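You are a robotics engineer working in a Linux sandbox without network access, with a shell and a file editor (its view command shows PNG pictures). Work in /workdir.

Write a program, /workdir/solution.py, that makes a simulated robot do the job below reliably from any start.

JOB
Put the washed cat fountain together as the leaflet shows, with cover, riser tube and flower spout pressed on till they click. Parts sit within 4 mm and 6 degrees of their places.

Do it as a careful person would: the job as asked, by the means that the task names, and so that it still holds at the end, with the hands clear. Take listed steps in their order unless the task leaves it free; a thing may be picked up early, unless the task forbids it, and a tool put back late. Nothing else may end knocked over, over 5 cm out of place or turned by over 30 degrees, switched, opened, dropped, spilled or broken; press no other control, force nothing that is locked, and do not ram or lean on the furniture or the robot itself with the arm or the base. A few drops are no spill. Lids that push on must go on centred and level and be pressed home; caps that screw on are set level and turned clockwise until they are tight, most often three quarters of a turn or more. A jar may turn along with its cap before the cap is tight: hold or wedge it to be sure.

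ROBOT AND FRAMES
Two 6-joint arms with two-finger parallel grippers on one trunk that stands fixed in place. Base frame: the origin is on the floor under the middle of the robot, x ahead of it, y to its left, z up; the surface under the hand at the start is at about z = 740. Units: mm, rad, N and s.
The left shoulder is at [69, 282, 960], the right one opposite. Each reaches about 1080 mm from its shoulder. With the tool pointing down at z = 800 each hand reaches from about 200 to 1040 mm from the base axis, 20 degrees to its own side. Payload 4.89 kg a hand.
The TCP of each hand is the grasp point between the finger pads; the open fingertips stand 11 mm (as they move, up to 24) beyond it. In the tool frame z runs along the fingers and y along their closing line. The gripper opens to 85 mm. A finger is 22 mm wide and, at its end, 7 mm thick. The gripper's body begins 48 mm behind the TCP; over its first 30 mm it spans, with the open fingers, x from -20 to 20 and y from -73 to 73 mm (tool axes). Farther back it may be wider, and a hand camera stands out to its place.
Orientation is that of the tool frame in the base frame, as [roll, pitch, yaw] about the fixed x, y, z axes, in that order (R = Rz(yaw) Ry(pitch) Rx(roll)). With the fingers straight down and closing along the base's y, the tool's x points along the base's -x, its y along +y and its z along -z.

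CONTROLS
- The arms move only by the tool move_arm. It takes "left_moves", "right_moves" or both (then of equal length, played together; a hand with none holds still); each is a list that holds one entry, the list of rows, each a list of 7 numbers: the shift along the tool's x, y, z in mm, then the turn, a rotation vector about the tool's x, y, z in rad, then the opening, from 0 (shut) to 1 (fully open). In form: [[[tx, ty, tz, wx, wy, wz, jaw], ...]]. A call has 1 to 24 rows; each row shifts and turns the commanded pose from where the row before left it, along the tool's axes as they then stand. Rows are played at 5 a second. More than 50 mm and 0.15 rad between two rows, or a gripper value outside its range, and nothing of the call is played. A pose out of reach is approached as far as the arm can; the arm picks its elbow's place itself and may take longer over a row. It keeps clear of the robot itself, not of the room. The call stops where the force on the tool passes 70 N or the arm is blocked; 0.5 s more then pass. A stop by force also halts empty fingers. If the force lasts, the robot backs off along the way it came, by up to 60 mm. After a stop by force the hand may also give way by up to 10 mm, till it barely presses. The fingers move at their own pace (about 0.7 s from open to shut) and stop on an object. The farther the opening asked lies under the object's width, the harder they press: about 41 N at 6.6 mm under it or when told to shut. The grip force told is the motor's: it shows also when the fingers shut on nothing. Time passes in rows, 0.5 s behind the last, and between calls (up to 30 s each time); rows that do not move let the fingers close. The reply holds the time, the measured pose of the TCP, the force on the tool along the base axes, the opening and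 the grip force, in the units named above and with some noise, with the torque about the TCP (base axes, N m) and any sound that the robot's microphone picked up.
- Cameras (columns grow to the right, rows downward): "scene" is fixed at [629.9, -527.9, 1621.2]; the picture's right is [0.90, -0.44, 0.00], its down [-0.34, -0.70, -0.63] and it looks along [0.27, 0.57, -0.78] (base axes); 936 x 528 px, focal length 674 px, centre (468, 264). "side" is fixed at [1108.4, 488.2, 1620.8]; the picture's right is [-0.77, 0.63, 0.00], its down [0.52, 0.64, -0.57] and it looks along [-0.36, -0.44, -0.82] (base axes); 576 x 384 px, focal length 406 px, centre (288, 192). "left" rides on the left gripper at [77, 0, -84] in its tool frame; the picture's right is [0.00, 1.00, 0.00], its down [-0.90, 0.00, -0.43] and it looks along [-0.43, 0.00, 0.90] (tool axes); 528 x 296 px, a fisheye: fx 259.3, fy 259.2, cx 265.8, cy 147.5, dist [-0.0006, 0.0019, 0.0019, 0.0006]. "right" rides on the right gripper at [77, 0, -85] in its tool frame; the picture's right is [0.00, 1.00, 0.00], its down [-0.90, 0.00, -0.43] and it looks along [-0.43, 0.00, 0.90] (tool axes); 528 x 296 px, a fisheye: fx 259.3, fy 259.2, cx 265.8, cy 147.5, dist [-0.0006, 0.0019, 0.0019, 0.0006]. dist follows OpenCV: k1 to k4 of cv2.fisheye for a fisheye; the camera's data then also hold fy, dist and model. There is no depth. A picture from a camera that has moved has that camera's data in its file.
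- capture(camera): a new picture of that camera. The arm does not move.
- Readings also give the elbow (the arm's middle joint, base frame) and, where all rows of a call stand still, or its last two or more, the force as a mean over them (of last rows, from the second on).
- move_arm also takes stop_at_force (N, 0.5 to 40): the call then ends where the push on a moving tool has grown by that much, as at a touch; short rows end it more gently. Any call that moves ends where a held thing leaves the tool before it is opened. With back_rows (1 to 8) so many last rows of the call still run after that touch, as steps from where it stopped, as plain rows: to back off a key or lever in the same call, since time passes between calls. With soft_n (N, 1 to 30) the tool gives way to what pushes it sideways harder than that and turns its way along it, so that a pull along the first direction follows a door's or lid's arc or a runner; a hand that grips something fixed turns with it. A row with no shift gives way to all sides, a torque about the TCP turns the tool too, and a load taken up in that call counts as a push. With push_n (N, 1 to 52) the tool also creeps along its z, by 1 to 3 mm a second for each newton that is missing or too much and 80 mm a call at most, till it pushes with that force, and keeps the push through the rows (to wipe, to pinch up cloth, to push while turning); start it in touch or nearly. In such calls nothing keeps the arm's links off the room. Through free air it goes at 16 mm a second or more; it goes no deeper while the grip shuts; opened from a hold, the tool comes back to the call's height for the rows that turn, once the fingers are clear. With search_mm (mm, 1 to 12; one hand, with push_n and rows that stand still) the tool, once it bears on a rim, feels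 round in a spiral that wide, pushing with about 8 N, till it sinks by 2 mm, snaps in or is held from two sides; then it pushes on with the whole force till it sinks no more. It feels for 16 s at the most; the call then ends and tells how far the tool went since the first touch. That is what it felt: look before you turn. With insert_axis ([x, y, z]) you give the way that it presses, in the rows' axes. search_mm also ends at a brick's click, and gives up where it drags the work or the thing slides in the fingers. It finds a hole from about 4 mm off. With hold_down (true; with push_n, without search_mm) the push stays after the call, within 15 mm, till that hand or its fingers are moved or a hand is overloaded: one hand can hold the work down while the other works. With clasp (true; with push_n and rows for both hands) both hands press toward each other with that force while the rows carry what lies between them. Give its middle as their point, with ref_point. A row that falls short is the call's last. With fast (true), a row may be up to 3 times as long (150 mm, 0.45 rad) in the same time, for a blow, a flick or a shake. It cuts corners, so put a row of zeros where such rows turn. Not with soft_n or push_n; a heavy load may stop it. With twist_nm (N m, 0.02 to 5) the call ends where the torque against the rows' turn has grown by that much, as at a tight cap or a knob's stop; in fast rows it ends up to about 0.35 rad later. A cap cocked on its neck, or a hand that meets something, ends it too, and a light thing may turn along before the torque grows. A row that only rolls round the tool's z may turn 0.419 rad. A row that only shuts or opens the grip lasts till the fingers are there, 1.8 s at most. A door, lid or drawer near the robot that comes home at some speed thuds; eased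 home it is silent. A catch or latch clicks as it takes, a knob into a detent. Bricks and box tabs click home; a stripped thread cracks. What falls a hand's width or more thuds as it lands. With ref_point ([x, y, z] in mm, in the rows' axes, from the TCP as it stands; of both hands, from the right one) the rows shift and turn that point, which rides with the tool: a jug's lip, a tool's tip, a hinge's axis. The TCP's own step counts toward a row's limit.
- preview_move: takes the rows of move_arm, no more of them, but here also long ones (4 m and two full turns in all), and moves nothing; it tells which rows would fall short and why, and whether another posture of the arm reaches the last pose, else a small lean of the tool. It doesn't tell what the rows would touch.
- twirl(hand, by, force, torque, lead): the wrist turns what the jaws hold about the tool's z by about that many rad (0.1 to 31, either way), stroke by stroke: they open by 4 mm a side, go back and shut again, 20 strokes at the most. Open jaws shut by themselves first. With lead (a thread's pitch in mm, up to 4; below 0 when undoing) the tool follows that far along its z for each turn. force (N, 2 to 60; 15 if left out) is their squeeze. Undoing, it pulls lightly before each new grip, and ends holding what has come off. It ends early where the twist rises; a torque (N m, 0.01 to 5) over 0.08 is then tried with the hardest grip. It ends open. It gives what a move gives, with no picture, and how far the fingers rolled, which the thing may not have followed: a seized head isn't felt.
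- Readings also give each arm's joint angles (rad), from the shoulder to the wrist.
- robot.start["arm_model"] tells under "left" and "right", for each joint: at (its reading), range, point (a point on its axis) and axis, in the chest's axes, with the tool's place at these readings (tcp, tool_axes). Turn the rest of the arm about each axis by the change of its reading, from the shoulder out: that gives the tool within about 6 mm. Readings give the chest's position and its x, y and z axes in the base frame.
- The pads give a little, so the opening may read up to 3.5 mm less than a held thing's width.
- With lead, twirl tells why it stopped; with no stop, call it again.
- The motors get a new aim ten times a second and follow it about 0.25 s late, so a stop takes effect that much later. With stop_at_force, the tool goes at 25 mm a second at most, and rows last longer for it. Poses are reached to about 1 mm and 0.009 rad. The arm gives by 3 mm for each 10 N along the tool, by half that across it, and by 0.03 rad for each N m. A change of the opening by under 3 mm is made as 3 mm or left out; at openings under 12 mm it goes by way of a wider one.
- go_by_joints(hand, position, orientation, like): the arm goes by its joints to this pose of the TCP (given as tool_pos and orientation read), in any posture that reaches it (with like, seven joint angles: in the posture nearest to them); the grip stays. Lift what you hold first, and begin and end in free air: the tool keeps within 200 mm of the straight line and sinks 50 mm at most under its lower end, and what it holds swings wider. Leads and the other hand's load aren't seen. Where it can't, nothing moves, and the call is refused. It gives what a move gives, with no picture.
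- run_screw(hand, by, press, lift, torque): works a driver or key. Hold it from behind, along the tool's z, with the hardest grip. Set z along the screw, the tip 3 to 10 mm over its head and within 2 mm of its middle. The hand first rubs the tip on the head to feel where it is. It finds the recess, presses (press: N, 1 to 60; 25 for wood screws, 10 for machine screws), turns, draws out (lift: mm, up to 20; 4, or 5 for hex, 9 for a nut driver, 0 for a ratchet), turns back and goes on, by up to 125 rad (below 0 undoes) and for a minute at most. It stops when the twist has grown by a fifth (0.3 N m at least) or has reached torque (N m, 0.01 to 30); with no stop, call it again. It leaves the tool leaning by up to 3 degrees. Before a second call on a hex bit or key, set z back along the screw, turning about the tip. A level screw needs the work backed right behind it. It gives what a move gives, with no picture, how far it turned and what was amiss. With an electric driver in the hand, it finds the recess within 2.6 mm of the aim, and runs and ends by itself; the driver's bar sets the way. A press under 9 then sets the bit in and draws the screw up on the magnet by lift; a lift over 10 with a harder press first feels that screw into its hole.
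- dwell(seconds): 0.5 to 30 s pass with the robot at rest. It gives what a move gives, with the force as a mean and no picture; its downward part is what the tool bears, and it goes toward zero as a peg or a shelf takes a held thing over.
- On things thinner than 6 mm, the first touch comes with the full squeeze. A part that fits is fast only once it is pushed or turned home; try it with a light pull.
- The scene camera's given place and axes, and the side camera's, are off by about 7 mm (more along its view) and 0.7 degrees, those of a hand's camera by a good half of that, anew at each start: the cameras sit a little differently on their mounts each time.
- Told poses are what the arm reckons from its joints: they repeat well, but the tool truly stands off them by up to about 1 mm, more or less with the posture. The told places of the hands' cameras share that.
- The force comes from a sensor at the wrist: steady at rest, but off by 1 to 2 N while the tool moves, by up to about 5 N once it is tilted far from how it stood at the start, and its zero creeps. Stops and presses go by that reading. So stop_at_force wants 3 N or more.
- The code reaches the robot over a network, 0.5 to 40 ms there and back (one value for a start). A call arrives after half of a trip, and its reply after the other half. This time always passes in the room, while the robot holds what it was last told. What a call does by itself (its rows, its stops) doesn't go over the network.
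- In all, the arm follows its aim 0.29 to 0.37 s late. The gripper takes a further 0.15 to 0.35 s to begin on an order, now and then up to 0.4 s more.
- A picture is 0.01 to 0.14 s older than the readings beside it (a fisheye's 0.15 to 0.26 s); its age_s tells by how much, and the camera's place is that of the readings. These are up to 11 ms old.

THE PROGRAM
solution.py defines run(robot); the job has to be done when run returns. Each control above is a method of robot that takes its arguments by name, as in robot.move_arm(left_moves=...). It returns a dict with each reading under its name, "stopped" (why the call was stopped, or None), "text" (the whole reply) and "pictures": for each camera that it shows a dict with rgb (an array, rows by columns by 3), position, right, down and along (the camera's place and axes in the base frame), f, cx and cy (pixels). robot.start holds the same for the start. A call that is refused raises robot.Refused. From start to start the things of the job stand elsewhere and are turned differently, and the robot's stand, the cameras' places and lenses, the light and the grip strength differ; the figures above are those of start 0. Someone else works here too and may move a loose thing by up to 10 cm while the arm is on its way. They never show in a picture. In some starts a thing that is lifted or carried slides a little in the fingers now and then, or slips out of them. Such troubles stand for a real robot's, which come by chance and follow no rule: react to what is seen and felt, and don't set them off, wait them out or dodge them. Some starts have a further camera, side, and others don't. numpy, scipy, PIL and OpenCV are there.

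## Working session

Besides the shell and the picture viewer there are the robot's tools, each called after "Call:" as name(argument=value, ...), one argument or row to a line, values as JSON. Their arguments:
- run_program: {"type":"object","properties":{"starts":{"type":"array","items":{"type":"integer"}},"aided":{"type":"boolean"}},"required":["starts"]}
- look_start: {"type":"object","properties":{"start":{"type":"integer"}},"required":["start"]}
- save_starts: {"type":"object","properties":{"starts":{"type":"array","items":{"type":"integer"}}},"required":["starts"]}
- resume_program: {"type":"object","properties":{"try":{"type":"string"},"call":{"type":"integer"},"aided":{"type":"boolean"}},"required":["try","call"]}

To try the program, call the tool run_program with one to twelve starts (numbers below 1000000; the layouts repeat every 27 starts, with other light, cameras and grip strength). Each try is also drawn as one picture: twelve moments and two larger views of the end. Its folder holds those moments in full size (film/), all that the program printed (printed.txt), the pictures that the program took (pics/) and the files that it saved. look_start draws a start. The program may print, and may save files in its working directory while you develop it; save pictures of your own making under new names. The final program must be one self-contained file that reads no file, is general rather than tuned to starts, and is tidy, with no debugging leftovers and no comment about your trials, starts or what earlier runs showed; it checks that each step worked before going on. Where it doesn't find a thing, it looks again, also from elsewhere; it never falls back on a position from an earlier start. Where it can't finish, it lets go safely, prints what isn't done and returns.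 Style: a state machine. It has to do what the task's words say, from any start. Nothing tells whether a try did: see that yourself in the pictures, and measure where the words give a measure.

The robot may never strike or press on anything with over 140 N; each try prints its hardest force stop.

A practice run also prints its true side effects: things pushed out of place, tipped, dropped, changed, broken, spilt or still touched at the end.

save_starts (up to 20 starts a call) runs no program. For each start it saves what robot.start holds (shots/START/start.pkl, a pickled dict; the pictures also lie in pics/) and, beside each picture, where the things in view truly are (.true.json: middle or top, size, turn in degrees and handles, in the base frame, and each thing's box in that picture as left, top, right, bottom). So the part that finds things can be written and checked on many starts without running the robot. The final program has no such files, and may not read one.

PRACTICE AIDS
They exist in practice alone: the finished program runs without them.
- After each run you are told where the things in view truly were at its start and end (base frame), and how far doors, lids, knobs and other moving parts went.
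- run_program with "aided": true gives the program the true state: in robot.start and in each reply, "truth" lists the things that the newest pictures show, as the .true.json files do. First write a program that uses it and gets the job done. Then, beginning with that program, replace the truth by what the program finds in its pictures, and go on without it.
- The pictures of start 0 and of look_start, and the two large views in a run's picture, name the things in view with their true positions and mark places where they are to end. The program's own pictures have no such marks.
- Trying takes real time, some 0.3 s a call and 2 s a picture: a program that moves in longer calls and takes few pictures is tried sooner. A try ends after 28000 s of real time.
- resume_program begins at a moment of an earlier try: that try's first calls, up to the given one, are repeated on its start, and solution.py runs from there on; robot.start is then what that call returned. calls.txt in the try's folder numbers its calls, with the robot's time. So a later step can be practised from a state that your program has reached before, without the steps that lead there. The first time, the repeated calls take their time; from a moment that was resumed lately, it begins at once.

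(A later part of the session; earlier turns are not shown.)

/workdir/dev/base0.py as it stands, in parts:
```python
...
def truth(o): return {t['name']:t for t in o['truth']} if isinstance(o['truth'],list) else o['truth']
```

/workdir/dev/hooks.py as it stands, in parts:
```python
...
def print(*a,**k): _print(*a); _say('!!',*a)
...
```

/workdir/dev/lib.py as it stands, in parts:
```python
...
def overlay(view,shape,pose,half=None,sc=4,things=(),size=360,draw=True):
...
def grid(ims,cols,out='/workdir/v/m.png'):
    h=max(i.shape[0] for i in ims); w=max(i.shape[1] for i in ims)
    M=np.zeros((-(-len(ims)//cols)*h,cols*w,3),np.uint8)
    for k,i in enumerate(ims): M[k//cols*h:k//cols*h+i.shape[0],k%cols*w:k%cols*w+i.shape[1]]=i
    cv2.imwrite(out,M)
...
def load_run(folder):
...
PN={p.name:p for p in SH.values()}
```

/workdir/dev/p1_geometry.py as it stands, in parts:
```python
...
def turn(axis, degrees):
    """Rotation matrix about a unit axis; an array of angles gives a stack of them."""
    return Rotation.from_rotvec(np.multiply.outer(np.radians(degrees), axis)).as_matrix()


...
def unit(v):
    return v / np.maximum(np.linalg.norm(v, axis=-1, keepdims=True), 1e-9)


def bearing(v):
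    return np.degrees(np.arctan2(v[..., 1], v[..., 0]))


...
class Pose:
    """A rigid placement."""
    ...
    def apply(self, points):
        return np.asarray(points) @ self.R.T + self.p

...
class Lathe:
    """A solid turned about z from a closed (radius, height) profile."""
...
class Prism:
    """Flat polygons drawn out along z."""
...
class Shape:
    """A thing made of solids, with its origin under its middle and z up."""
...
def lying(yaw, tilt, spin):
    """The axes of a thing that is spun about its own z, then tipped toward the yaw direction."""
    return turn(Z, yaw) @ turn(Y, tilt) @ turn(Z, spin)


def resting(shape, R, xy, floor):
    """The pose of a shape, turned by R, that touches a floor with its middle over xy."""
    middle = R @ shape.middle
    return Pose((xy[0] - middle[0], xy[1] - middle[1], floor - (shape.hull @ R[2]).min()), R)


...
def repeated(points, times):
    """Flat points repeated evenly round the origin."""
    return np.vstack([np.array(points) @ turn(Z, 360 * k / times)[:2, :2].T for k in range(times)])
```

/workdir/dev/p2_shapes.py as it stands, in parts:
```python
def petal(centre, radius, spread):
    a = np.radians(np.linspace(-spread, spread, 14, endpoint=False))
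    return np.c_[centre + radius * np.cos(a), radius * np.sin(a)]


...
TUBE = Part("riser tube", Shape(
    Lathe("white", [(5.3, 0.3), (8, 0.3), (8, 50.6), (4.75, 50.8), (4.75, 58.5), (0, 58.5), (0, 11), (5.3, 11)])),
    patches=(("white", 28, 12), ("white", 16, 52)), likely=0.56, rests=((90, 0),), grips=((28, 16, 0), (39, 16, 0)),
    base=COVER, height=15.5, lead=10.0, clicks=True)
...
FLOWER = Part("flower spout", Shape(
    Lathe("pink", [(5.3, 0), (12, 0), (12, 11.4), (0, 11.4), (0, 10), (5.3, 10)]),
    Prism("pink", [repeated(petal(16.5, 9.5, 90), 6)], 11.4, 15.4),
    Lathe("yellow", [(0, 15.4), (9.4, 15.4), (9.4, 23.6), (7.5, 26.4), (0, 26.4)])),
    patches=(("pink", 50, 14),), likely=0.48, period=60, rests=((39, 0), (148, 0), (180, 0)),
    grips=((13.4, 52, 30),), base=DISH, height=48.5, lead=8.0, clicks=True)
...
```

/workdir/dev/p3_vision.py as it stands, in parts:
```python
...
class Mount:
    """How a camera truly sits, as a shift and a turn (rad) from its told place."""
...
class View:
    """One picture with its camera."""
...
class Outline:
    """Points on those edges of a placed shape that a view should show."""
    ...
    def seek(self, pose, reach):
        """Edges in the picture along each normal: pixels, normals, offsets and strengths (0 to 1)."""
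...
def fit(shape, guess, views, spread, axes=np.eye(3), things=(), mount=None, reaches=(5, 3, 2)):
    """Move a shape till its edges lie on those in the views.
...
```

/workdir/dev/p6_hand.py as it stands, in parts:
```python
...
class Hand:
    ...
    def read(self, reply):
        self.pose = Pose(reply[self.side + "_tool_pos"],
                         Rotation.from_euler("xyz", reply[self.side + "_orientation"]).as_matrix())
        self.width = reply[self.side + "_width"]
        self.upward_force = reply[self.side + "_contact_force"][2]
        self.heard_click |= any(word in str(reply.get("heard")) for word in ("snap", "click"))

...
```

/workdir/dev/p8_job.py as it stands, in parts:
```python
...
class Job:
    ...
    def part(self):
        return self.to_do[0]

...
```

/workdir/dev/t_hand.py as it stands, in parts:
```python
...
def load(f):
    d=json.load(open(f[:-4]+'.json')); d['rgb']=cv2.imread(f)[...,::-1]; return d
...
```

View /workdir/runs/017_start7/film.png

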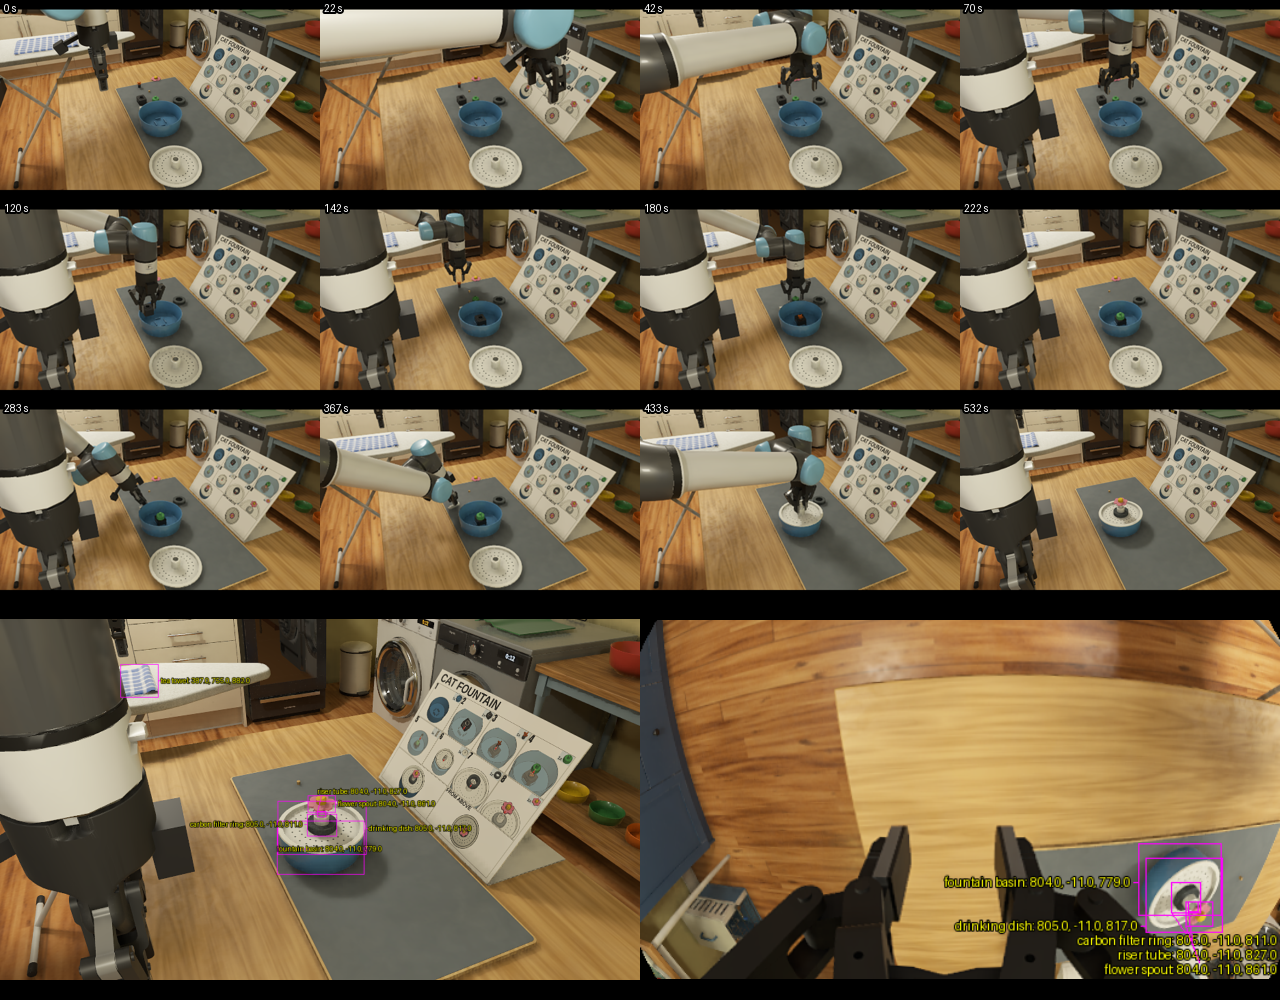

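```bash
cd /workdir/runs; sed -n '147,160p;168,180p;229,262p' 017_start7/log.txt | cut -c1-190 | sed 's/      move //; s/stopped in row/stop/'
```

```text
    plan right grasp [ 28.   16.  360.   97.5  -1.5] pick [775.9 112.6 782.5  -1.9   7.6] cost 3.8 REGRASP
APPROACH [riser tube] t=210 real 492 left [ 804.3   -9.7  875.3 -104.7   -0.2]
t=221.9 16 {} p [ 501.   450.4 1069.7] F [-0.5 -0.5 -0.5] w 60.0 []
t=226.2 18 {} p [777.7 111.6 862.4] F [ 0.4 -0.1 -0.3] w 23.2 []
    examine [30] riser tube 0.94 seen 1.00 at [751.4 110.7 757.6] tilt 90.0 yaw 179 ERR [ 0.7 -0.4 -0.4] tilt 90
t=229.9 14 {'stop_at_force': 5.0} p [776.3 109.9 802.5] F [ 0.6  0.1 -0.4] w 23.2 []
t=230.9 2 {} p [776.4 110.  802.6] F [ 0.6 -0.3 -0.4] w 23.2 []
    examine [31] riser tube 0.94 seen 1.00 at [751.9 110.7 757.8] tilt 90.1 yaw 179 ERR [ 1.2 -0.4 -0.3] tilt 90
GRASP [riser tube] t=231 real 517 right [776.4 110.  802.6  -2.4   7.7]
t=232.8 3 {} p [776.4 109.8 802.7] F [ 0.6  0.1 -0.3] w 23.2 []
t=234.6 5 {'stop_at_force': 5.0} p [776.1 109.2 786.9] F [0.3 0.9 0.2] w 23.2 ['stop 5 (right hand): the force on the tool changed']
!! grasp: the fingers met something beside the riser tube
RECOVER [riser tube] t=235 real 523 right [776.1 109.2 786.9  -2.5   7.4]
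t=236.2 5 {} p [776.5 109.4 897. ] F [ 0.3 -0.1 -0.5] w 23.2 []
    plan left grasp [ 28.   16.    0.  120.    1.5] pick [767.5 109.9 776.8  -2.2  30. ] cost 4.2 REGRASP
APPROACH [riser tube] t=240 real 540 right [727.5 104.5 946.8  14.9   0.1]
t=251.7 17 {} p [ 501.  -449.7 1068.8] F [ 0.7  0.4 -0.5] w 84.9 []
t=255.2 14 {} p [767.3 109.9 856.4] F [-0.3 -2.5  0.1] w 29.2 []
    examine [33] riser tube 0.96 seen 1.00 at [752.6 111.6 757.8] tilt 90.2 yaw 179 ERR [ 2.   0.6 -0.3] tilt 90
t=259.1 14 {'stop_at_force': 5.0} p [770.2 111.3 797.1] F [-0.8 -3.2  0.6] w 29.2 []
t=260.1 2 {} p [770.1 111.3 797. ] F [-0.7 -2.7  0.6] w 29.2 []
    examine [34] riser tube 0.76 seen 1.00 at [751.7 111.7 758. ] tilt 89.9 yaw -1 ERR [1.  0.6 0. ] tilt 90
GRASP [riser tube] t=260 real 570 left [770.1 111.3 797.   -2.4  29.9]
t=262.1 3 {} p [769.1 111.5 796.9] F [-0.2 -3.1  0.4] w 29.2 []
t=263.9 5 {'stop_at_force': 5.0} p [768.6 111.3 780.4] F [-0.4 -2.2  0. ] w 29.2 ['stop 5 (left hand): the force on the tool changed ']
!! grasp: the fingers met something beside the riser tube
RECOVER [riser tube] t=264 real 574 left [768.6 111.3 780.4  -1.9  30.5]
    plan left grasp [ 28.   16.  360.  120.    1.5] pick [768.3 111.  776.8  -2.2  30. ] cost 4.0 REGRASP
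APPROACH [riser tube] t=317 real 670 left [728.6 112.4 947.1  -0.1  -0.3]
t=326.9 6 {} p [768.7 110.3 857.2] F [ 0.2 -2.5  0.2] w 29.2 []
    examine [42] riser tube 0.95 seen 1.00 at [752.6 111.5 757.8] tilt 90.2 yaw 179 ERR [ 2.   0.6 -0.3] tilt 90
t=330.8 14 {'stop_at_force': 5.0} p [769.5 110.  796.2] F [-0.4 -2.5  0.6] w 29.2 []
t=331.8 2 {} p [769.5 110.  796.1] F [-0.6 -2.6  0.7] w 29.2 []
    examine [43] riser tube 0.79 seen 1.00 at [751.9 111.4 758. ] tilt 90.0 yaw 179 ERR [ 1.2  0.4 -0. ] tilt 90
GRASP [riser tube] t=332 real 691 left [769.5 110.  796.1  -2.2  29.8]
t=333.9 3 {} p [769.  111.5 796.2] F [-0.4 -2.5  0.7] w 29.2 []
t=335.5 5 {'stop_at_force': 5.0} p [768.4 111.4 777.4] F [-2.2 -0.4  2.3] w 29.2 []
t=336.9 2 {} p [769.  110.7 777.4] F [-0.8 -2.2  0.5] w 15.6 []
t=338.5 5 {} p [768.8 110.6 857.5] F [-0.2 -2.5  0.1] w 15.6 []
    width 15.6
SET_ASIDE [riser tube] t=338 real 704 left [768.8 110.6 857.5  -1.8  29.8]
    in hand True shift [ 0.2 -0.5 -0.4] turn [-0.3  0.4 -0.5] ERR [0.7 1.3 0.2] tilt 90 NOMINAL [1.1 1.4 0.2] 
t=344.1 24 {} p [746.6 140.6 839.3] F [ 0.5  1.  -0.4] w 15.6 []
t=345.7 5 {} p [743.4 143.7 836.5] F [ 0.5  1.9 -0.7] w 15.6 []
t=347.1 4 {} p [743.5 144.6 802.1] F [0.1 1.9 0. ] w 15.6 []
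t=349.3 7 {'stop_at_force': 4.0} p [743.5 144.6 777.1] F [ 0.4  1.7 -0.1] w 15.6 ['stop 7 (left hand): the force on the tool changed ']
t=350.7 2 {} p [743.5 144.6 777.1] F [ 0.3  2.1 -0.2] w 24.4 []
t=352.1 4 {} p [743.7 144.4 827.1] F [ 0.1  2.3 -0.2] w 24.4 []
CHOOSE [riser tube] t=352 real 729 left [ 743.7  144.4  827.1 -157.8   30.3]
    plan right grasp [ 28.   16.  180.  -67.5   3. ] pick [725.8 137.6 776.7  22.4  22.5] cost 4.4 
APPROACH [riser tube] t=352 real 731 left [ 743.7  144.4  827.1 -157.8   30.3]
t=358.8 23 {} p [ 500.7  449.8 1071.6] F [ 0.  -0.2 -0.3] w 24.4 []
t=363.1 18 {} p [725.8 137.  856.2] F [-0.9 -0.3 -1.7] w 28.8 []
    examine [45] riser tube 0.91 seen 1.00 at [759.8 149.8 757.7] tilt 90.0 yaw 18 ERR [ 2.   1.5 -0.3] tilt 90
t=366.9 14 {'stop_at_force': 5.0} p [725.9 137.1 797.5] F [-0.3 -0.6 -1.3] w 28.8 []
t=367.9 2 {} p [726.  137.2 797.8] F [-0.3 -0.5 -1. ] w 28.8 []
    examine [46] riser tube 0.81 seen 1.00 at [760.4 150.2 757.7] tilt 89.9 yaw -162 ERR [ 2.8  1.6 -0.2] tilt 90
GRASP [riser tube] t=368 real 751 right [726.  137.2 797.8  21.7  22.3]
t=369.8 3 {} p [726.8 137.  797.7] F [-0.5 -0.6 -1.1] w 28.8 []
t=371.4 5 {'stop_at_force': 5.0} p [726.2 136.2 777.4] F [-0.4 -0.5 -1.3] w 28.8 []
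t=373.0 2 {} p [726.2 136.2 777.3] F [-0.3 -0.3 -1. ] w 15.6 []
```

```bash
cd /workdir/runs; for s in 5 6; do sed -n '/^CHOOSE \[flower/,$p' 017_start$s/log.txt | cut -c1-190 | sed 's/      move //; s/stopped in row/stop/' | head -42; echo; done
```

```text
CHOOSE [flower spout] t=406 real 886 left [764.4 -56.8 878.8  -0.1   7.7]
    plan left grasp [ 13.4  52.  330.    0.    7.5] pick [909.  296.3 775.1   6.7   0. ] cost 0.1 
APPROACH [flower spout] t=406 real 886 left [764.4 -56.8 878.8  -0.1   7.7]
t=410.1 15 {} p [910.1 295.7 852.5] F [ 0.   0.5 -0.1] w 66.0 []
    examine [49] flower spout 0.59 seen 1.00 at [908.  296.1 750.2] tilt 0.4 yaw 37 ERR [-1.1  0.1  0.4] tilt 0 dyaw -0
t=415.1 12 {'stop_at_force': 5.0} p [908.1 296.4 798.6] F [0.2 0.5 0. ] w 66.0 []
t=416.2 2 {} p [908.  296.3 798.8] F [ 0.   0.3 -0.1] w 66.0 []
    examine [50] flower spout 0.83 seen 1.00 at [907.4 295.6 750.5] tilt 0.4 yaw 37 ERR [-1.7 -0.4  0.7] tilt 0 dyaw -0
GRASP [flower spout] t=416 real 905 left [908.  296.3 798.8   6.8   0.6]
t=421.4 3 {} p [906.7 295.8 798.8] F [ 0.   0.2 -0.1] w 66.0 []
t=423.0 5 {'stop_at_force': 5.0} p [907.2 296.5 776.7] F [0.1 0.6 0.1] w 66.0 []
t=425.3 2 {} p [907.2 296.5 777. ] F [0.  0.4 2.6] w 52.0 []
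t=427.0 5 {} p [907.6 296.2 856.5] F [ 0.1  0.4 -0.8] w 52.0 []
    width 52.0
CARRY [flower spout] t=427 real 926 left [907.6 296.2 856.5   7.2   0.5]
t=430.7 15 {} p [759.   -8.2 896.7] F [-0.1  0.5 -0.5] w 52.0 []
t=432.2 4 {} p [765.5 -56.1 897.2] F [ 0.3  0.4 -0.5] w 52.0 []
    in hand True shift [-0.1  0.   0.4] turn [ 0.  -0.1 -0. ] ERR [-2.6 -0.   0.9] tilt 1 dyaw -1 NOMINAL [-2.7 -0.1  1.3] 
    examine [51, 52] dish 0.97 seen 0.73 at [765.4 -56.5 800.1] tilt 0.7 yaw 0 ERR [-1.7  0.6  0.2] tilt 0
    examine [51, 52] dish 0.97 seen 0.73 at [765.4 -56.5 800.1] tilt 0.7 yaw 0 ERR [-1.7  0.6  0.2] tilt 0
INSERT [flower spout] t=432 real 938 left [765.5 -56.1 897.2   7.3   0.5]
t=434.1 3 {} p [765.6 -56.  897.3] F [ 0.2  0.5 -0.7] w 52.0 []
t=435.8 6 {'stop_at_force': 4.0} p [765.1 -57.3 881.8] F [-0.2  0.3  0.2] w 52.0 ['stop 6 (left hand): the force on the tool changed ']
t=438.3 9 {'push_n': 8.3} p [765.6 -57.5 881.6] F [-2.1  0.2  8.4] w 52.0 []
t=441.6 6 {'push_n': 9.3, 'search_mm': 5} p [764.5 -58.1 875.6] F [-0.1  0.6  1. ] w 52.0 ['the left tool went since the first touch: [-1.0, -0.7, -5.9]', 'stop 6 (left 
t=443.2 5 {'push_n': 1.0} p [764.5 -58.  875.6] F [-0.3  0.4  2. ] w 52.0 []
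t=444.7 2 {} p [764.6 -58.1 874.5] F [ 0.4  0.2 -0.4] w 61.1 []
t=446.1 4 {} p [764.9 -57.9 936. ] F [-0.2  0.2 -0.5] w 61.1 []
VERIFY [flower spout] t=446 real 979 left [764.9 -57.9 936.    7.2   1.1]
    examine [53] dish 1.00 seen 0.86 at [765.1 -56.7 800.6] tilt 0.8 yaw -0 ERR [-2.   0.3  0.6] tilt 0
    examine [53] flower spout 0.74 seen 1.00 at [764.5 -57.3 848.6] tilt 0.2 yaw 37 ERR [-1.6 -0.3 -0.2] tilt 0 dyaw -0
CONFIRM [flower spout] t=446 real 980 left [764.9 -57.9 936.    7.2   1.1]
PRESS [flower spout] t=446 real 980 left [764.9 -57.9 936.    7.2   1.1]
t=447.8 3 {} p [764.2 -57.5 944. ] F [-0.2  0.3 -0.6] w 0.0 []
t=449.0 3 {} p [764.4 -57.4 906.8] F [ 0.1  0.  -0.4] w 0.0 []
t=450.4 3 {'stop_at_force': 5.0} p [764.6 -57.2 898.4] F [0.4 0.8 0.8] w 0.0 ['stop 3 (left hand): the force on the tool changed ']
t=452.6 8 {'push_n': 33.6} p [764.5 -57.7 896.7] F [-3.9  1.1 32.9] w 0.0 ['heard: snap']
t=454.3 5 {'push_n': 1.1} p [764.4 -57.6 897. ] F [-0.8  0.8  1.9] w 0.0 []
t=455.8 4 {} p [764.5 -56.8 943.7] F [ 0.   0.2 -0.7] w 0.0 []
t=457.6 2 {} p [764.5 -56.7 943.8] F [ 0.   0.2 -0.4] w 60.8 []
VERIFY [flower spout] t=458 real 1007 left [764.5 -56.7 943.8  -0.3  -0.1]
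    examine [54] dish 1.00 seen 0.84 at [765.6 -56.8 800.4] tilt 0.6 yaw 0 ERR [-1.5  0.2  0.6] tilt 0

CHOOSE [flower spout] t=385 real 816 left [745.9  30.2 879.9   0.1   0.1]
    plan left grasp [ 13.4  52.  330.    0.    7.5] pick [894.  339.2 775.6 -23.4   0.1] cost 0.0 
APPROACH [flower spout] t=385 real 817 left [745.9  30.2 879.9   0.1   0.1]
t=389.1 14 {} p [894.2 339.2 856.5] F [ 0.9 -0.6  0. ] w 64.0 []
    examine [52] flower spout 0.81 seen 1.00 at [894.2 339.4 750.4] tilt 0.3 yaw 6 ERR [-0.9  0.5  0.6] tilt 0 dyaw 0
t=394.3 13 {'stop_at_force': 5.0} p [894.7 339.  799.6] F [ 0.7 -0.6  0.5] w 64.0 []
t=395.3 2 {} p [894.7 339.  799.6] F [ 0.5 -0.5  0.5] w 64.0 []
    examine [53] flower spout 0.80 seen 1.00 at [893.2 340.  750.9] tilt 0.5 yaw 6 ERR [-1.9  1.   1. ] tilt 0 dyaw 0
GRASP [flower spout] t=395 real 837 left [894.7 339.  799.6 -23.6   0.2]
t=399.9 3 {} p [893.  340.2 799.7] F [ 0.6 -0.4  0.3] w 64.0 []
t=401.8 6 {'stop_at_force': 5.0} p [893.5 340.1 776.7] F [ 0.  -0.2  0.4] w 64.0 []
t=404.0 2 {} p [893.6 340.1 777. ] F [0.1 0.  0.6] w 51.8 []
t=405.6 5 {} p [893.  340.3 857. ] F [ 0.5  0.  -0.3] w 51.8 []
    width 51.8
CARRY [flower spout] t=406 real 853 left [893.  340.3 857.  -24.1   0.4]
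t=408.9 13 {} p [766.9  73.9 897. ] F [ 0.4 -0.3 -0.4] w 51.8 []
t=410.4 4 {} p [745.7  29.9 897.4] F [0.5 0.1 0.4] w 51.8 []
    in hand True shift [-0.  -0.2  0.5] turn [-0.1  0.3  0.1] ERR [-1.8  0.9  1.5] tilt 0 dyaw -0 NOMINAL [-1.8  1.1  2. ] 
    examine [54, 55] dish 0.99 seen 0.74 at [746.3  30.5 800.3] tilt 1.0 yaw 0 ERR [-0.8  0.6  0.3] tilt 0
    examine [54, 55] dish 0.99 seen 0.74 at [746.3  30.5 800.3] tilt 1.0 yaw 0 ERR [-0.8  0.6  0.3] tilt 0
INSERT [flower spout] t=410 real 862 left [745.7  29.9 897.4 -24.1   0. ]
t=412.3 3 {} p [747.   30.1 897.2] F [1.1 0.1 0.4] w 51.8 []
t=413.9 6 {'stop_at_force': 4.0} p [747.5  30.5 883.4] F [ 0.7 -0.4  1.2] w 51.8 ['stop 5 (left hand): the force on the tool changed ']
t=416.3 9 {'push_n': 9.4} p [747.8  30.4 883.3] F [0.1 0.1 9.7] w 51.8 []
t=425.3 6 {'push_n': 10.4, 'search_mm': 5} p [744.2  29.1 875.8] F [ 0.7 -0.3  1.6] w 51.8 ['the left tool went since the first touch: [-3.5, -1.3, -7.5]', 'stop 6 (left
t=427.0 5 {'push_n': 1.9} p [744.2  29.  875.7] F [ 0.9 -0.3  2.9] w 51.8 []
t=428.4 2 {} p [744.2  29.1 874.7] F [ 0.7 -0.2  0.4] w 61.1 []
t=429.8 4 {} p [743.8  29.3 936.6] F [ 0.8 -0.3 -0.3] w 61.1 []
VERIFY [flower spout] t=430 real 921 left [743.8  29.3 936.6 -24.1   1.1]
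    examine [56] dish 1.00 seen 0.85 at [744.9  29.1 800.6] tilt 0.9 yaw 0 ERR [-1.2  0.2  0.6] tilt 0
    examine [56] flower spout 0.71 seen 1.00 at [744.9  29.1 848.7] tilt 0.2 yaw 6 ERR [-1.2  0.1 -0.1] tilt 0 dyaw 0
CONFIRM [flower spout] t=430 real 922 left [743.8  29.3 936.6 -24.1   1.1]
PRESS [flower spout] t=430 real 922 left [743.8  29.3 936.6 -24.1   1.1]
t=431.4 3 {} p [745.7  28.8 944.5] F [ 0.1 -0.2 -0.6] w 0.0 []
t=432.6 3 {} p [744.6  29.5 906.9] F [ 0.2 -0.7  0.2] w 0.0 []
t=434.0 3 {'stop_at_force': 5.0} p [745.5  28.8 898.3] F [0.1 0.6 1.7] w 0.0 ['stop 3 (left hand): the force on the tool changed ']
t=436.2 8 {'push_n': 34.2} p [746.   28.8 896.9] F [-1.   1.9 33.2] w 0.0 ['heard: snap']
t=437.9 5 {'push_n': 1.7} p [745.3  28.9 897.2] F [0.9 0.2 2.8] w 0.0 []
t=439.3 4 {} p [745.   28.7 943.5] F [ 0.7 -0.3 -0.3] w 0.0 []
t=440.9 2 {} p [745.   28.7 943.4] F [ 0.6 -0.2 -0.4] w 60.2 []
VERIFY [flower spout] t=441 real 950 left [745.   28.7 943.4 -29.6   0. ]
    examine [57] dish 1.00 seen 0.84 at [745.5  29.3 800.6] tilt 0.9 yaw 0 ERR [-0.6  0.4  0.6] tilt 0
```

```bash
cd /workdir/dev; cat > t_bias.py <<'EOF'
exec(open('/workdir/dev/lib.py').read())
from collections import defaultdict
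np.set_printoptions(precision=1)
acc=defaultdict(list)
for r in sorted(glob.glob('/workdir/runs/%s_*'%sys.argv[1])):
    vs,d=load_run(r.split('/')[-1])
    for e in d['log']:
        _,name,xy,reach,ns,a,score,pose,poses=e
        if len(ns)!=1 or pose is None: continue
        v=vs[ns[0]]; part=PN[name]; t=v.truth.get(TN[part]); P=Pose(*pose)
        if score<part.likely or v.state not in('approach','verify') or (P.tilt>5 and part is not TUBE): continue
        dist=np.linalg.norm(v.pose.p-P.apply(part.shape.middle))
        key=(name,v.state if v.state=='verify' else 'near' if vs[ns[0]-1].state=='approach' else 'far', P.tilt>5)
        things=[(PN[n].shape,Pose(*q)) for n,q in poses.items() if n!=name]
        f=unit((v.pose.p-P.p)*(1,1,0)); A=np.array([f,np.cross(Z,f),Z]); row=[]
        floor=round(P.apply(part.shape.hull)[:,2].min()) 
        for sp in ((3,3,5,.1,.1,8),):
            m=fit(part.shape,P if P.tilt>5 else Pose(P.p,turn(Z,P.yaw)),[v],sp,things=things,reaches=(3,2,2))
            for Q in (P,m.pose):
                h=Q.apply(part.shape.hull); row.append(A@((h.min(0)+h.max(0))/2-t['centre']))
        if np.abs(row[0]).max()<6: acc[key].append(np.r_[row[0],row[1],dist])
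for k in sorted(acc):
    a=np.array(acc[k]); print(k,len(a),'as run',a.mean(0)[:3],'sd',a.std(0)[:3],'| free z',a.mean(0)[3:6],'d %.0f'%a.mean(0)[6])
EOF
python t_bias.py 017
```

```text
('basin', 'verify', False) 74 as run [ 0.1 -0.1 -0.4] sd [0.7 0.7 0.3] | free z [ 0.1 -0.1 -0. ] d 201
('cover', 'far', False) 12 as run [0.4 0.1 0.1] sd [0.6 0.4 0.1] | free z [1.1 0.1 1.6] d 188
('cover', 'near', False) 13 as run [0.3 0.1 0.4] sd [0.7 0.4 0.1] | free z [1.2 0.1 1.4] d 145
('cover', 'verify', False) 24 as run [-0.2 -0.1 -1. ] sd [0.7 0.5 0.4] | free z [ 1.4 -0.1  1.8] d 176
('dish', 'far', False) 15 as run [ 0.4 -0.1  0.6] sd [0.6 0.5 0.2] | free z [ 0.4 -0.1  1.3] d 199
('dish', 'near', False) 13 as run [ 0.8 -0.1  0.4] sd [0.7 0.5 0.3] | free z [ 0.7 -0.1  1.1] d 154
('dish', 'verify', False) 48 as run [ 0.8 -0.2  0.5] sd [0.7 0.6 0.2] | free z [ 0.7 -0.2  1.3] d 194
('filter ring', 'far', False) 12 as run [ 0.2 -0.3 -0.8] sd [0.7 0.8 0.1] | free z [-0.2 -0.2 -2.2] d 191
('filter ring', 'near', False) 13 as run [ 0.1 -0.2 -0.1] sd [0.8 0.8 0.2] | free z [ 0.6 -0.2  0.6] d 143
('filter ring', 'verify', False) 12 as run [ 0.2 -0.2 -0.2] sd [0.8 0.4 0.1] | free z [ 0.6 -0.2  0.6] d 168
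('flower spout', 'far', False) 14 as run [ 1.1 -0.1  0.4] sd [0.6 0.8 0.2] | free z [ 2.5 -0.1  2.9] d 201
('flower spout', 'near', False) 12 as run [ 1.8 -0.2  0.7] sd [0.4 0.7 0.1] | free z [ 2.3 -0.2  1.4] d 141
('flower spout', 'verify', False) 24 as run [ 1.3 -0.2  0.3] sd [0.4 0.7 0.4] | free z [ 2.1 -0.2  2. ] d 177
('impeller', 'far', False) 11 as run [-0.2  0.1 -1.1] sd [0.7 0.5 0.2] | free z [-1.   0.1 -3.1] d 205
('impeller', 'near', False) 13 as run [-0.4  0.3 -1.2] sd [0.5 0.6 0.1] | free z [-1.4  0.3 -2.9] d 161
('impeller', 'verify', False) 12 as run [-0.   0.3 -1.2] sd [1.  0.5 0. ] | free z [-0.6  0.2 -2.1] d 182
('pump', 'far', False) 14 as run [ 0.2 -0.1 -0.1] sd [0.7 0.6 0.1] | free z [-0.2 -0.1 -1.3] d 196
('pump', 'near', False) 13 as run [ 0.1 -0.1 -0. ] sd [0.8 0.5 0.2] | free z [ 0.  -0.1 -0.1] d 145
('pump', 'verify', False) 12 as run [ 0.2  0.2 -0.1] sd [0.8 0.5 0.1] | free z [-0.1  0.2 -0.7] d 176
('riser tube', 'far', False) 4 as run [ 0.1  0.1 -0.2] sd [0.4 0.2 0. ] | free z [0.8 0.1 1.2] d 197
('riser tube', 'far', True) 15 as run [-1.3 -0.3 -0.3] sd [1.7 0.5 0.1] | free z [-0.8 -0.3  1.1] d 195
('riser tube', 'near', False) 3 as run [ 0.2  0.2 -0.2] sd [0.2 0.2 0. ] | free z [0.7 0.2 0.7] d 162
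('riser tube', 'near', True) 20 as run [-1.4 -0.4 -0.1] sd [1.5 0.8 0.2] | free z [-0.6 -0.4  1.2] d 155
('riser tube', 'verify', False) 24 as run [ 0.3 -0.1 -1.2] sd [1.  0.5 0.5] | free z [ 1.4 -0.1  1.3] d 188
```

```bash
cd /workdir/dev; cat > t_dims.py <<'EOF'
exec(open('/workdir/dev/lib.py').read())
import pickle
data={}
for r in sorted(glob.glob('/workdir/runs/017_*')):
    vs,d=load_run(r.split('/')[-1])
    for e in d['log']:
        _,name,xy,reach,ns,a,score,pose,poses=e
        if len(ns)!=1 or pose is None: continue
        v=vs[ns[0]]; part=PN[name]; t=v.truth.get(TN[part]); P=Pose(*pose)
        if score<part.likely or v.state!='approach' or vs[ns[0]-1].state!='approach': continue
        floor=749.6 if P.apply(part.shape.hull)[:,2].min()>745 else 740
        R=turn(Z,P.yaw) if P.tilt<5 else lying(bearing(P.axis),90,0)
        Q=resting(part.shape,R,t['centre'][:2],floor)
        if np.linalg.norm(Q.p-P.p)<6: data.setdefault(name,[]).append((r[-7:],v.rgb.astype(np.uint8),(v.pose.p,v.pose.R),v.focal,v.centre,v.fisheye,v.blockers,(Q.p,Q.R),t['size']))
pickle.dump(data,open('/workdir/data/near.pkl','wb'))
EOF
python t_dims.py; cat >> lib.py <<'EOF'
def load_near(name):
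    out=[]
    for r,rgb,(p,R),f,c,dist,bl,Q,size in pickle.load(open('/workdir/data/near.pkl','rb'))[name]:
        v=View(dict(rgb=rgb,position=p,right=R[:,0],down=R[:,1],along=R[:,2],f=f[0],fy=f[1],cx=c[0]+.5,cy=c[1]+.5,dist=dist,model='fisheye'),Mount(),bl); v.size=size; v.run=r; out.append((v,Pose(*Q)))
    return out
EOF
python - <<'EOF'
exec(open('/workdir/dev/lib.py').read())
F=load_near('flower spout'); T=[x for x in load_near('riser tube') if x[1].tilt>5]
print([v.size for v,Q in F][:6],[v.size for v,Q in T][:4],[v.size for v,Q in load_near('dish')][:2])
grid([overlay(v,FLOWER.shape,Q,size=400) for v,Q in F[:3]]+[overlay(v,TUBE.shape,Q,size=400) for v,Q in T[:6:2]],3)
EOF
```

```text
[[52.0, 52.0, 26.0], [52.0, 52.0, 26.0], [52.0, 52.0, 26.0], [52.0, 52.0, 26.0], [52.0, 52.0, 26.0], [52.0, 52.0, 26.0]] [[16.0, 16.0, 59.0], [16.0, 16.0, 59.0], [16.0, 16.0, 59.0], [16.0, 16.0, 59.0]] [[172.0, 172.0, 35.0], [172.0, 172.0, 35.0]]
```

View /workdir/v/m.png

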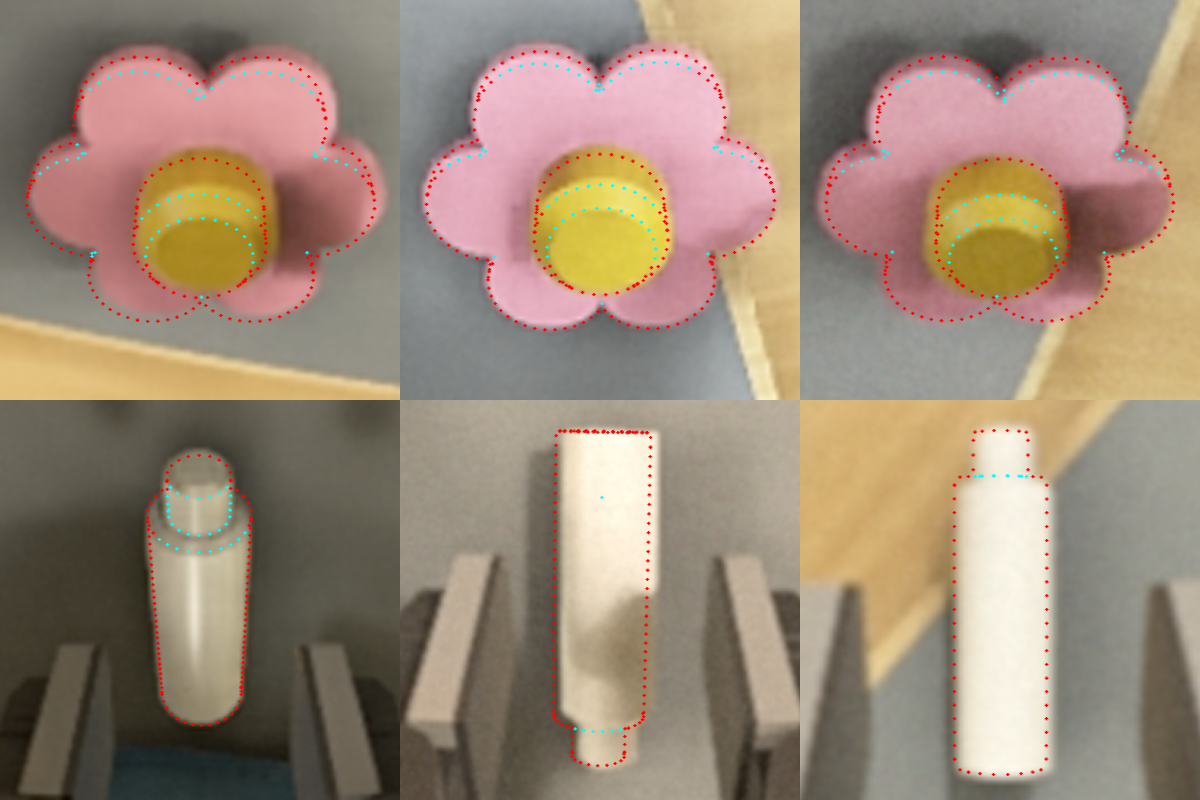

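```bash
cd /workdir/dev; cat > /tmp/t.py <<'EOF'
exec(open('/workdir/dev/lib.py').read())
F=load_near('flower spout')
def make(q):
    zb,zt,c,r,yr,ys,tr,tz=q
    return Shape(Lathe("pink", [(5.3, 0), (12, 0), (12, zb), (0, zb), (0, 10), (5.3, 10)]),
    Prism("pink", [repeated(petal(c, r, 90), 6)], zb, zt),
    Lathe("yellow", [(0, zt), (yr, zt), (yr, ys), (tr, tz), (0, tz)]))
def ev(q):
    S=make(q); e=[]; tot=[]
    for v,Q in F:
        m=fit(S,Q,[v],(3,3,.01,.01,.01,8),reaches=(3,2)); f=unit((v.pose.p-Q.p)*(1,1,0)); e.append((m.pose.p-Q.p)@f)
        o=Outline(S,m.pose,v); _,_,off,st=o.seek(m.pose,2); tot.append(np.mean(np.max(st*np.exp(-.5*(off/.5)**2),1)))
    return np.mean(tot),np.mean(e)
q=np.array([11,14,16.5,9.5,10,23,7.5,26.]); best=ev(q); print(ev([11.4,15.4,16.5,9.5,9.4,23.6,7.5,26.4]),best)
f=lambda b:b[0]-0.03*abs(b[1])
for step in (.5,.5,.25):
    for i in range(7):
        for s in (1,-1):
            t=q.copy(); t[i]+=s*step
            if i==2: t[3]-=s*step
            b=ev(t)
            if f(b)>f(best): q,best=t,b; break
    print(q,best,flush=True)
EOF
python /tmp/t.py
```

```text
(np.float64(0.4366402047208921), np.float64(1.2041722274786733)) (np.float64(0.34108413658227477), np.float64(0.11986956889137511))
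[11.5 14.5 16.  10.5 10.  23.5  7.5 26. ] (np.float64(0.505841019889751), np.float64(0.4920771181424654))
[11.  14.5 16.5 10.  10.  23.5  7.5 26. ] (np.float64(0.5937605747752505), np.float64(0.43481191473387987))
[10.75 14.5  16.75  9.75 10.   23.5   7.75 26.  ] (np.float64(0.6153358804619619), np.float64(0.4133734111355017))
```

```bash
cd /workdir/dev; cat > /tmp/t.py <<'EOF'
exec(open('/workdir/dev/lib.py').read())
def ev(q,show=False):
    S=make(q); e=[]; tot=[]
    for v,Q in F:
        m=fit(S,Q,[v],(3,3,.01,.01,.01,8),reaches=(3,2)); f=unit((v.pose.p-Q.p)*(1,1,0)); e.append((m.pose.p-Q.p)@f)
        if show: print(v.run,(m.pose.p-Q.p)@Q.R,'cam along axis %.0f'%((v.pose.p-Q.p)@Q.axis))
        o=Outline(S,m.pose,v); _,_,off,st=o.seek(m.pose,2); tot.append(np.mean(np.max(st*np.exp(-.5*(off/.5)**2),1)))
    return np.mean(tot),np.mean(e),np.std(e)
def opt(q):
    q=np.array(q,float); best=ev(q); print(q,np.array(best))
    f=lambda b:b[0]-0.03*abs(b[1])
    for step in (.5,.25):
        for i in range(len(q)):
            for s in (1,-1):
                t=q.copy(); t[i]+=s*step; b=ev(t)
                if f(b)>f(best): q,best=t,b; break
        print(q,np.array(best),flush=True)
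    return q
F=[x for x in load_near('riser tube') if x[1].tilt>5]
def make(q):
    z0,r,zs,r2,zt=q
    return Shape(Lathe("white", [(5.3, z0), (r, z0), (r, zs), (r2, zs+.2), (r2, zt), (0, zt), (0, 11), (5.3, 11)]))
q=opt([.3,8,50.6,4.75,58.5]); F=F[::2]; ev(q,True)
F=load_near('dish')[:9]
def make(q):
    ro,zt,ri,rf,zf,rh,zh=q
    return Shape(Lathe("white", [(8.7, 0), (77, 0), (79, 8), (ro, 8), (ro-.1, zt), (ri, zt), (rf, zf), (rh, zf),(rh, zh-1.5), (rh-1.2, zh), (8.7, zh)]))
opt([85.5,10.6,75.3,73.5,3,15,35])
EOF
python /tmp/t.py
```

```text
[ 0.3   8.   50.6   4.75 58.5 ] [ 0.58 -0.73  0.88]
[-0.2   8.   50.1   4.75 59.  ] [ 0.6  -0.84  1.  ]
[ 0.05  8.25 49.85  5.   58.75] [ 0.65 -0.84  1.02]
_start0 [0.   0.25 0.33] cam along axis 141
start11 [0.   1.18 0.08] cam along axis -1
start12 [ 0.   -0.7  -0.23] cam along axis 40
start12 [-0.   -0.87 -0.08] cam along axis 52
start12 [ 0.   -0.76 -0.74] cam along axis 132
_start5 [0.   0.08 0.51] cam along axis 9
_start6 [ 0.    0.14 -0.62] cam along axis 139
_start7 [0.   0.5  1.95] cam along axis -93
_start7 [0.   0.3  1.97] cam along axis -93
_start7 [ 0.    0.68 -1.87] cam along axis 142
[85.5 10.6 75.3 73.5  3.  15.  35. ] [0.27 0.62 0.68]
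[86.  10.6 75.8 74.   3.5 15.  35. ] [0.38 0.07 0.78]
[86.   10.85 76.05 74.25  3.25 15.   34.75] [0.42 0.   0.76]
```

```bash
cd /workdir/runs; grep -n "cover" 017_start10/log.txt | cut -c1-170 | head -14; sed -n '95,100p' 017_start6/log.txt | cut -c1-170;  grep -n -B3 -A6 "LOSE" 017_start12/log.txt | grep -v " move " | cut -c1-150 | head -40
```

```text
34:    examine [11, 12, 13] cover 0.67 seen 1.00 at [978.7  37.9 765.4] tilt 90.0 yaw -30 ERR [-6.1  3.3  3.4] tilt 0
110:CHOOSE [cover] t=180 real 391 left [721.3  16.7 858.6 -23.5   0.2]
112:APPROACH [cover] t=180 real 393 left [721.3  16.7 858.6 -23.5   0.2]
114:    examine [24] cover 0.90 seen 1.00 at [993.1  31.  749.3] tilt 0.1 yaw 0 ERR [ 0.1  0.  -0. ] tilt 0
115:CHOOSE [cover] t=188 real 403 left [981.5  36.5 859.9 150.4 -22.7]
117:APPROACH [cover] t=188 real 404 left [981.5  36.5 859.9 150.4 -22.7]
120:    examine [25] cover 0.92 seen 1.00 at [993.5  30.8 749.5] tilt 0.1 yaw 0 ERR [ 0.5 -0.2  0.2] tilt 0
123:    examine [26] cover 0.81 seen 1.00 at [993.5  30.7 749.9] tilt 0.5 yaw -0 ERR [ 0.4 -0.3  0.5] tilt 0
124:GRASP [cover] t=204 real 430 left [983.2  35.5 802.  -24.7  30.1]
130:CARRY [cover] t=212 real 444 left [982.6  35.1 857.6 -24.1  31. ]
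136:INSERT [cover] t=216 real 456 left [711.7  21.4 851.2 -24.2  30.3]
143:VERIFY [cover] t=228 real 492 left [712.3  21.1 868.2 -24.1  30.8]
145:    examine [29] cover 0.88 seen 1.00 at [723.4  16.  782.1] tilt 0.3 yaw 0 ERR [ 1.3 -1.  -1.3] tilt 0
146:CONFIRM [cover] t=228 real 493 left [712.3  21.1 868.2 -24.1  30.8]
INSERT [impeller] t=152 real 333 right [737.3  44.9 862.2 115.8 -52.7]
      move t=153.8 3 {} p [737.9  43.8 862.1] F [ 1.9  0.7 -1.6] w 16.6 []
      move t=156.5 14 {'stop_at_force': 4.0} p [738.3  43.7 823.1] F [ 1.8  1.  -0.1] w 16.6 ['stopped in row 11 (right hand): the force on the tool change']
      move t=158.9 9 {'push_n': 7.4} p [738.4  44.  823. ] F [ 1.5 -0.1  8. ] w 16.6 []
      move t=165.1 6 {'push_n': 8.4, 'search_mm': 5} p [739.3  42.5 808.9] F [ 2.9  0.9 -0.6] w 16.6 ['the right tool went since the first touch: [1.0, -1.6, -14.3]', 'st
      move t=166.8 5 {'push_n': 1.0} p [739.3  42.6 808.8] F [2.7 1.1 1.8] w 16.6 []
167-    examine [34] riser tube 0.36 seen 1.00 at [688.5 153.9 757.6] tilt 90.0 yaw 121 ERR [ 0.3 -1.4 -0.4] tilt 90
168:    LOSE riser tube
170-FIND [riser tube] t=239 real 535 left [699.3 135.5 856.7 -52.4  22.4]
171-    examine [34] riser tube none
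172-    examine [34] riser tube 0.34 seen 0.88 at [693.5  95.6 757.6] tilt 90.0 yaw -90 ERR [-8.4 -6.  -0.4] tilt 90
173-    examine [34] riser tube 0.84 seen 1.00 at [689.3 148.2 758. ] tilt 90.1 yaw 131 ERR [ 4.1 -5.  -0. ] tilt 90
174-CHOOSE [riser tube] t=239 real 537 left [699.3 135.5 856.7 -52.4  22.4]
--
231-    examine [43] dish 0.08 seen 0.87 at [ 817.  -310.6  749.7] tilt 0.2 yaw 0 ERR [-75.    6.4   0. ] tilt 0
232:    LOSE dish
234-FIND [dish] t=309 real 668 right [ 805.2 -320.9  868.7    0.1    0.6]
235-    examine [43] dish none
236-    examine [43] dish 0.92 seen 0.42 at [ 891.3 -316.4  749.9] tilt 0.7 yaw 0 ERR [-0.6  0.6  0.1] tilt 0
237-    examine [43] dish 0.04 seen 0.79 at [ 779.5 -322.8  749.6] tilt 0.1 yaw 0 ERR [-112.5   -5.8    0. ] tilt 0
238-    examine [43] dish 0.08 seen 0.86 at [ 768.9 -215.   749.6] tilt 0.1 yaw -0 ERR [-123.1  102.     0.1] tilt 0
--
277-APPROACH [filter ring] t=344 real 745 right [817.3 -41.9 894.7  -0.   -0.6]
280:    LOSE flower spout
281-    examine [50] filter ring 0.62 seen 1.00 at [935.5 111.1 748.9] tilt 0.7 yaw 0 ERR [ 0.4  0.1 -0.8] tilt 0
282-FIND [filter ring] t=352 real 757 left [934.2 114.8 851.7 -14.8   7.2]
283-    examine [50] flower spout none
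284-    examine [50] flower spout 0.62 seen 1.00 at [922.  291.7 749.4] tilt 0.3 yaw 4 ERR [ -4.  -11.3   9.6] tilt 0 dyaw 2
285-    examine [50] flower spout 0.74 seen 1.00 at [925.9 301.7 740.3] tilt 0.3 yaw 1 ERR [-0.2 -1.4  0.5] tilt 0 dyaw -1
286-CHOOSE [filter ring] t=352 real 760 left [934.2 114.8 851.7 -14.8   7.2]
```

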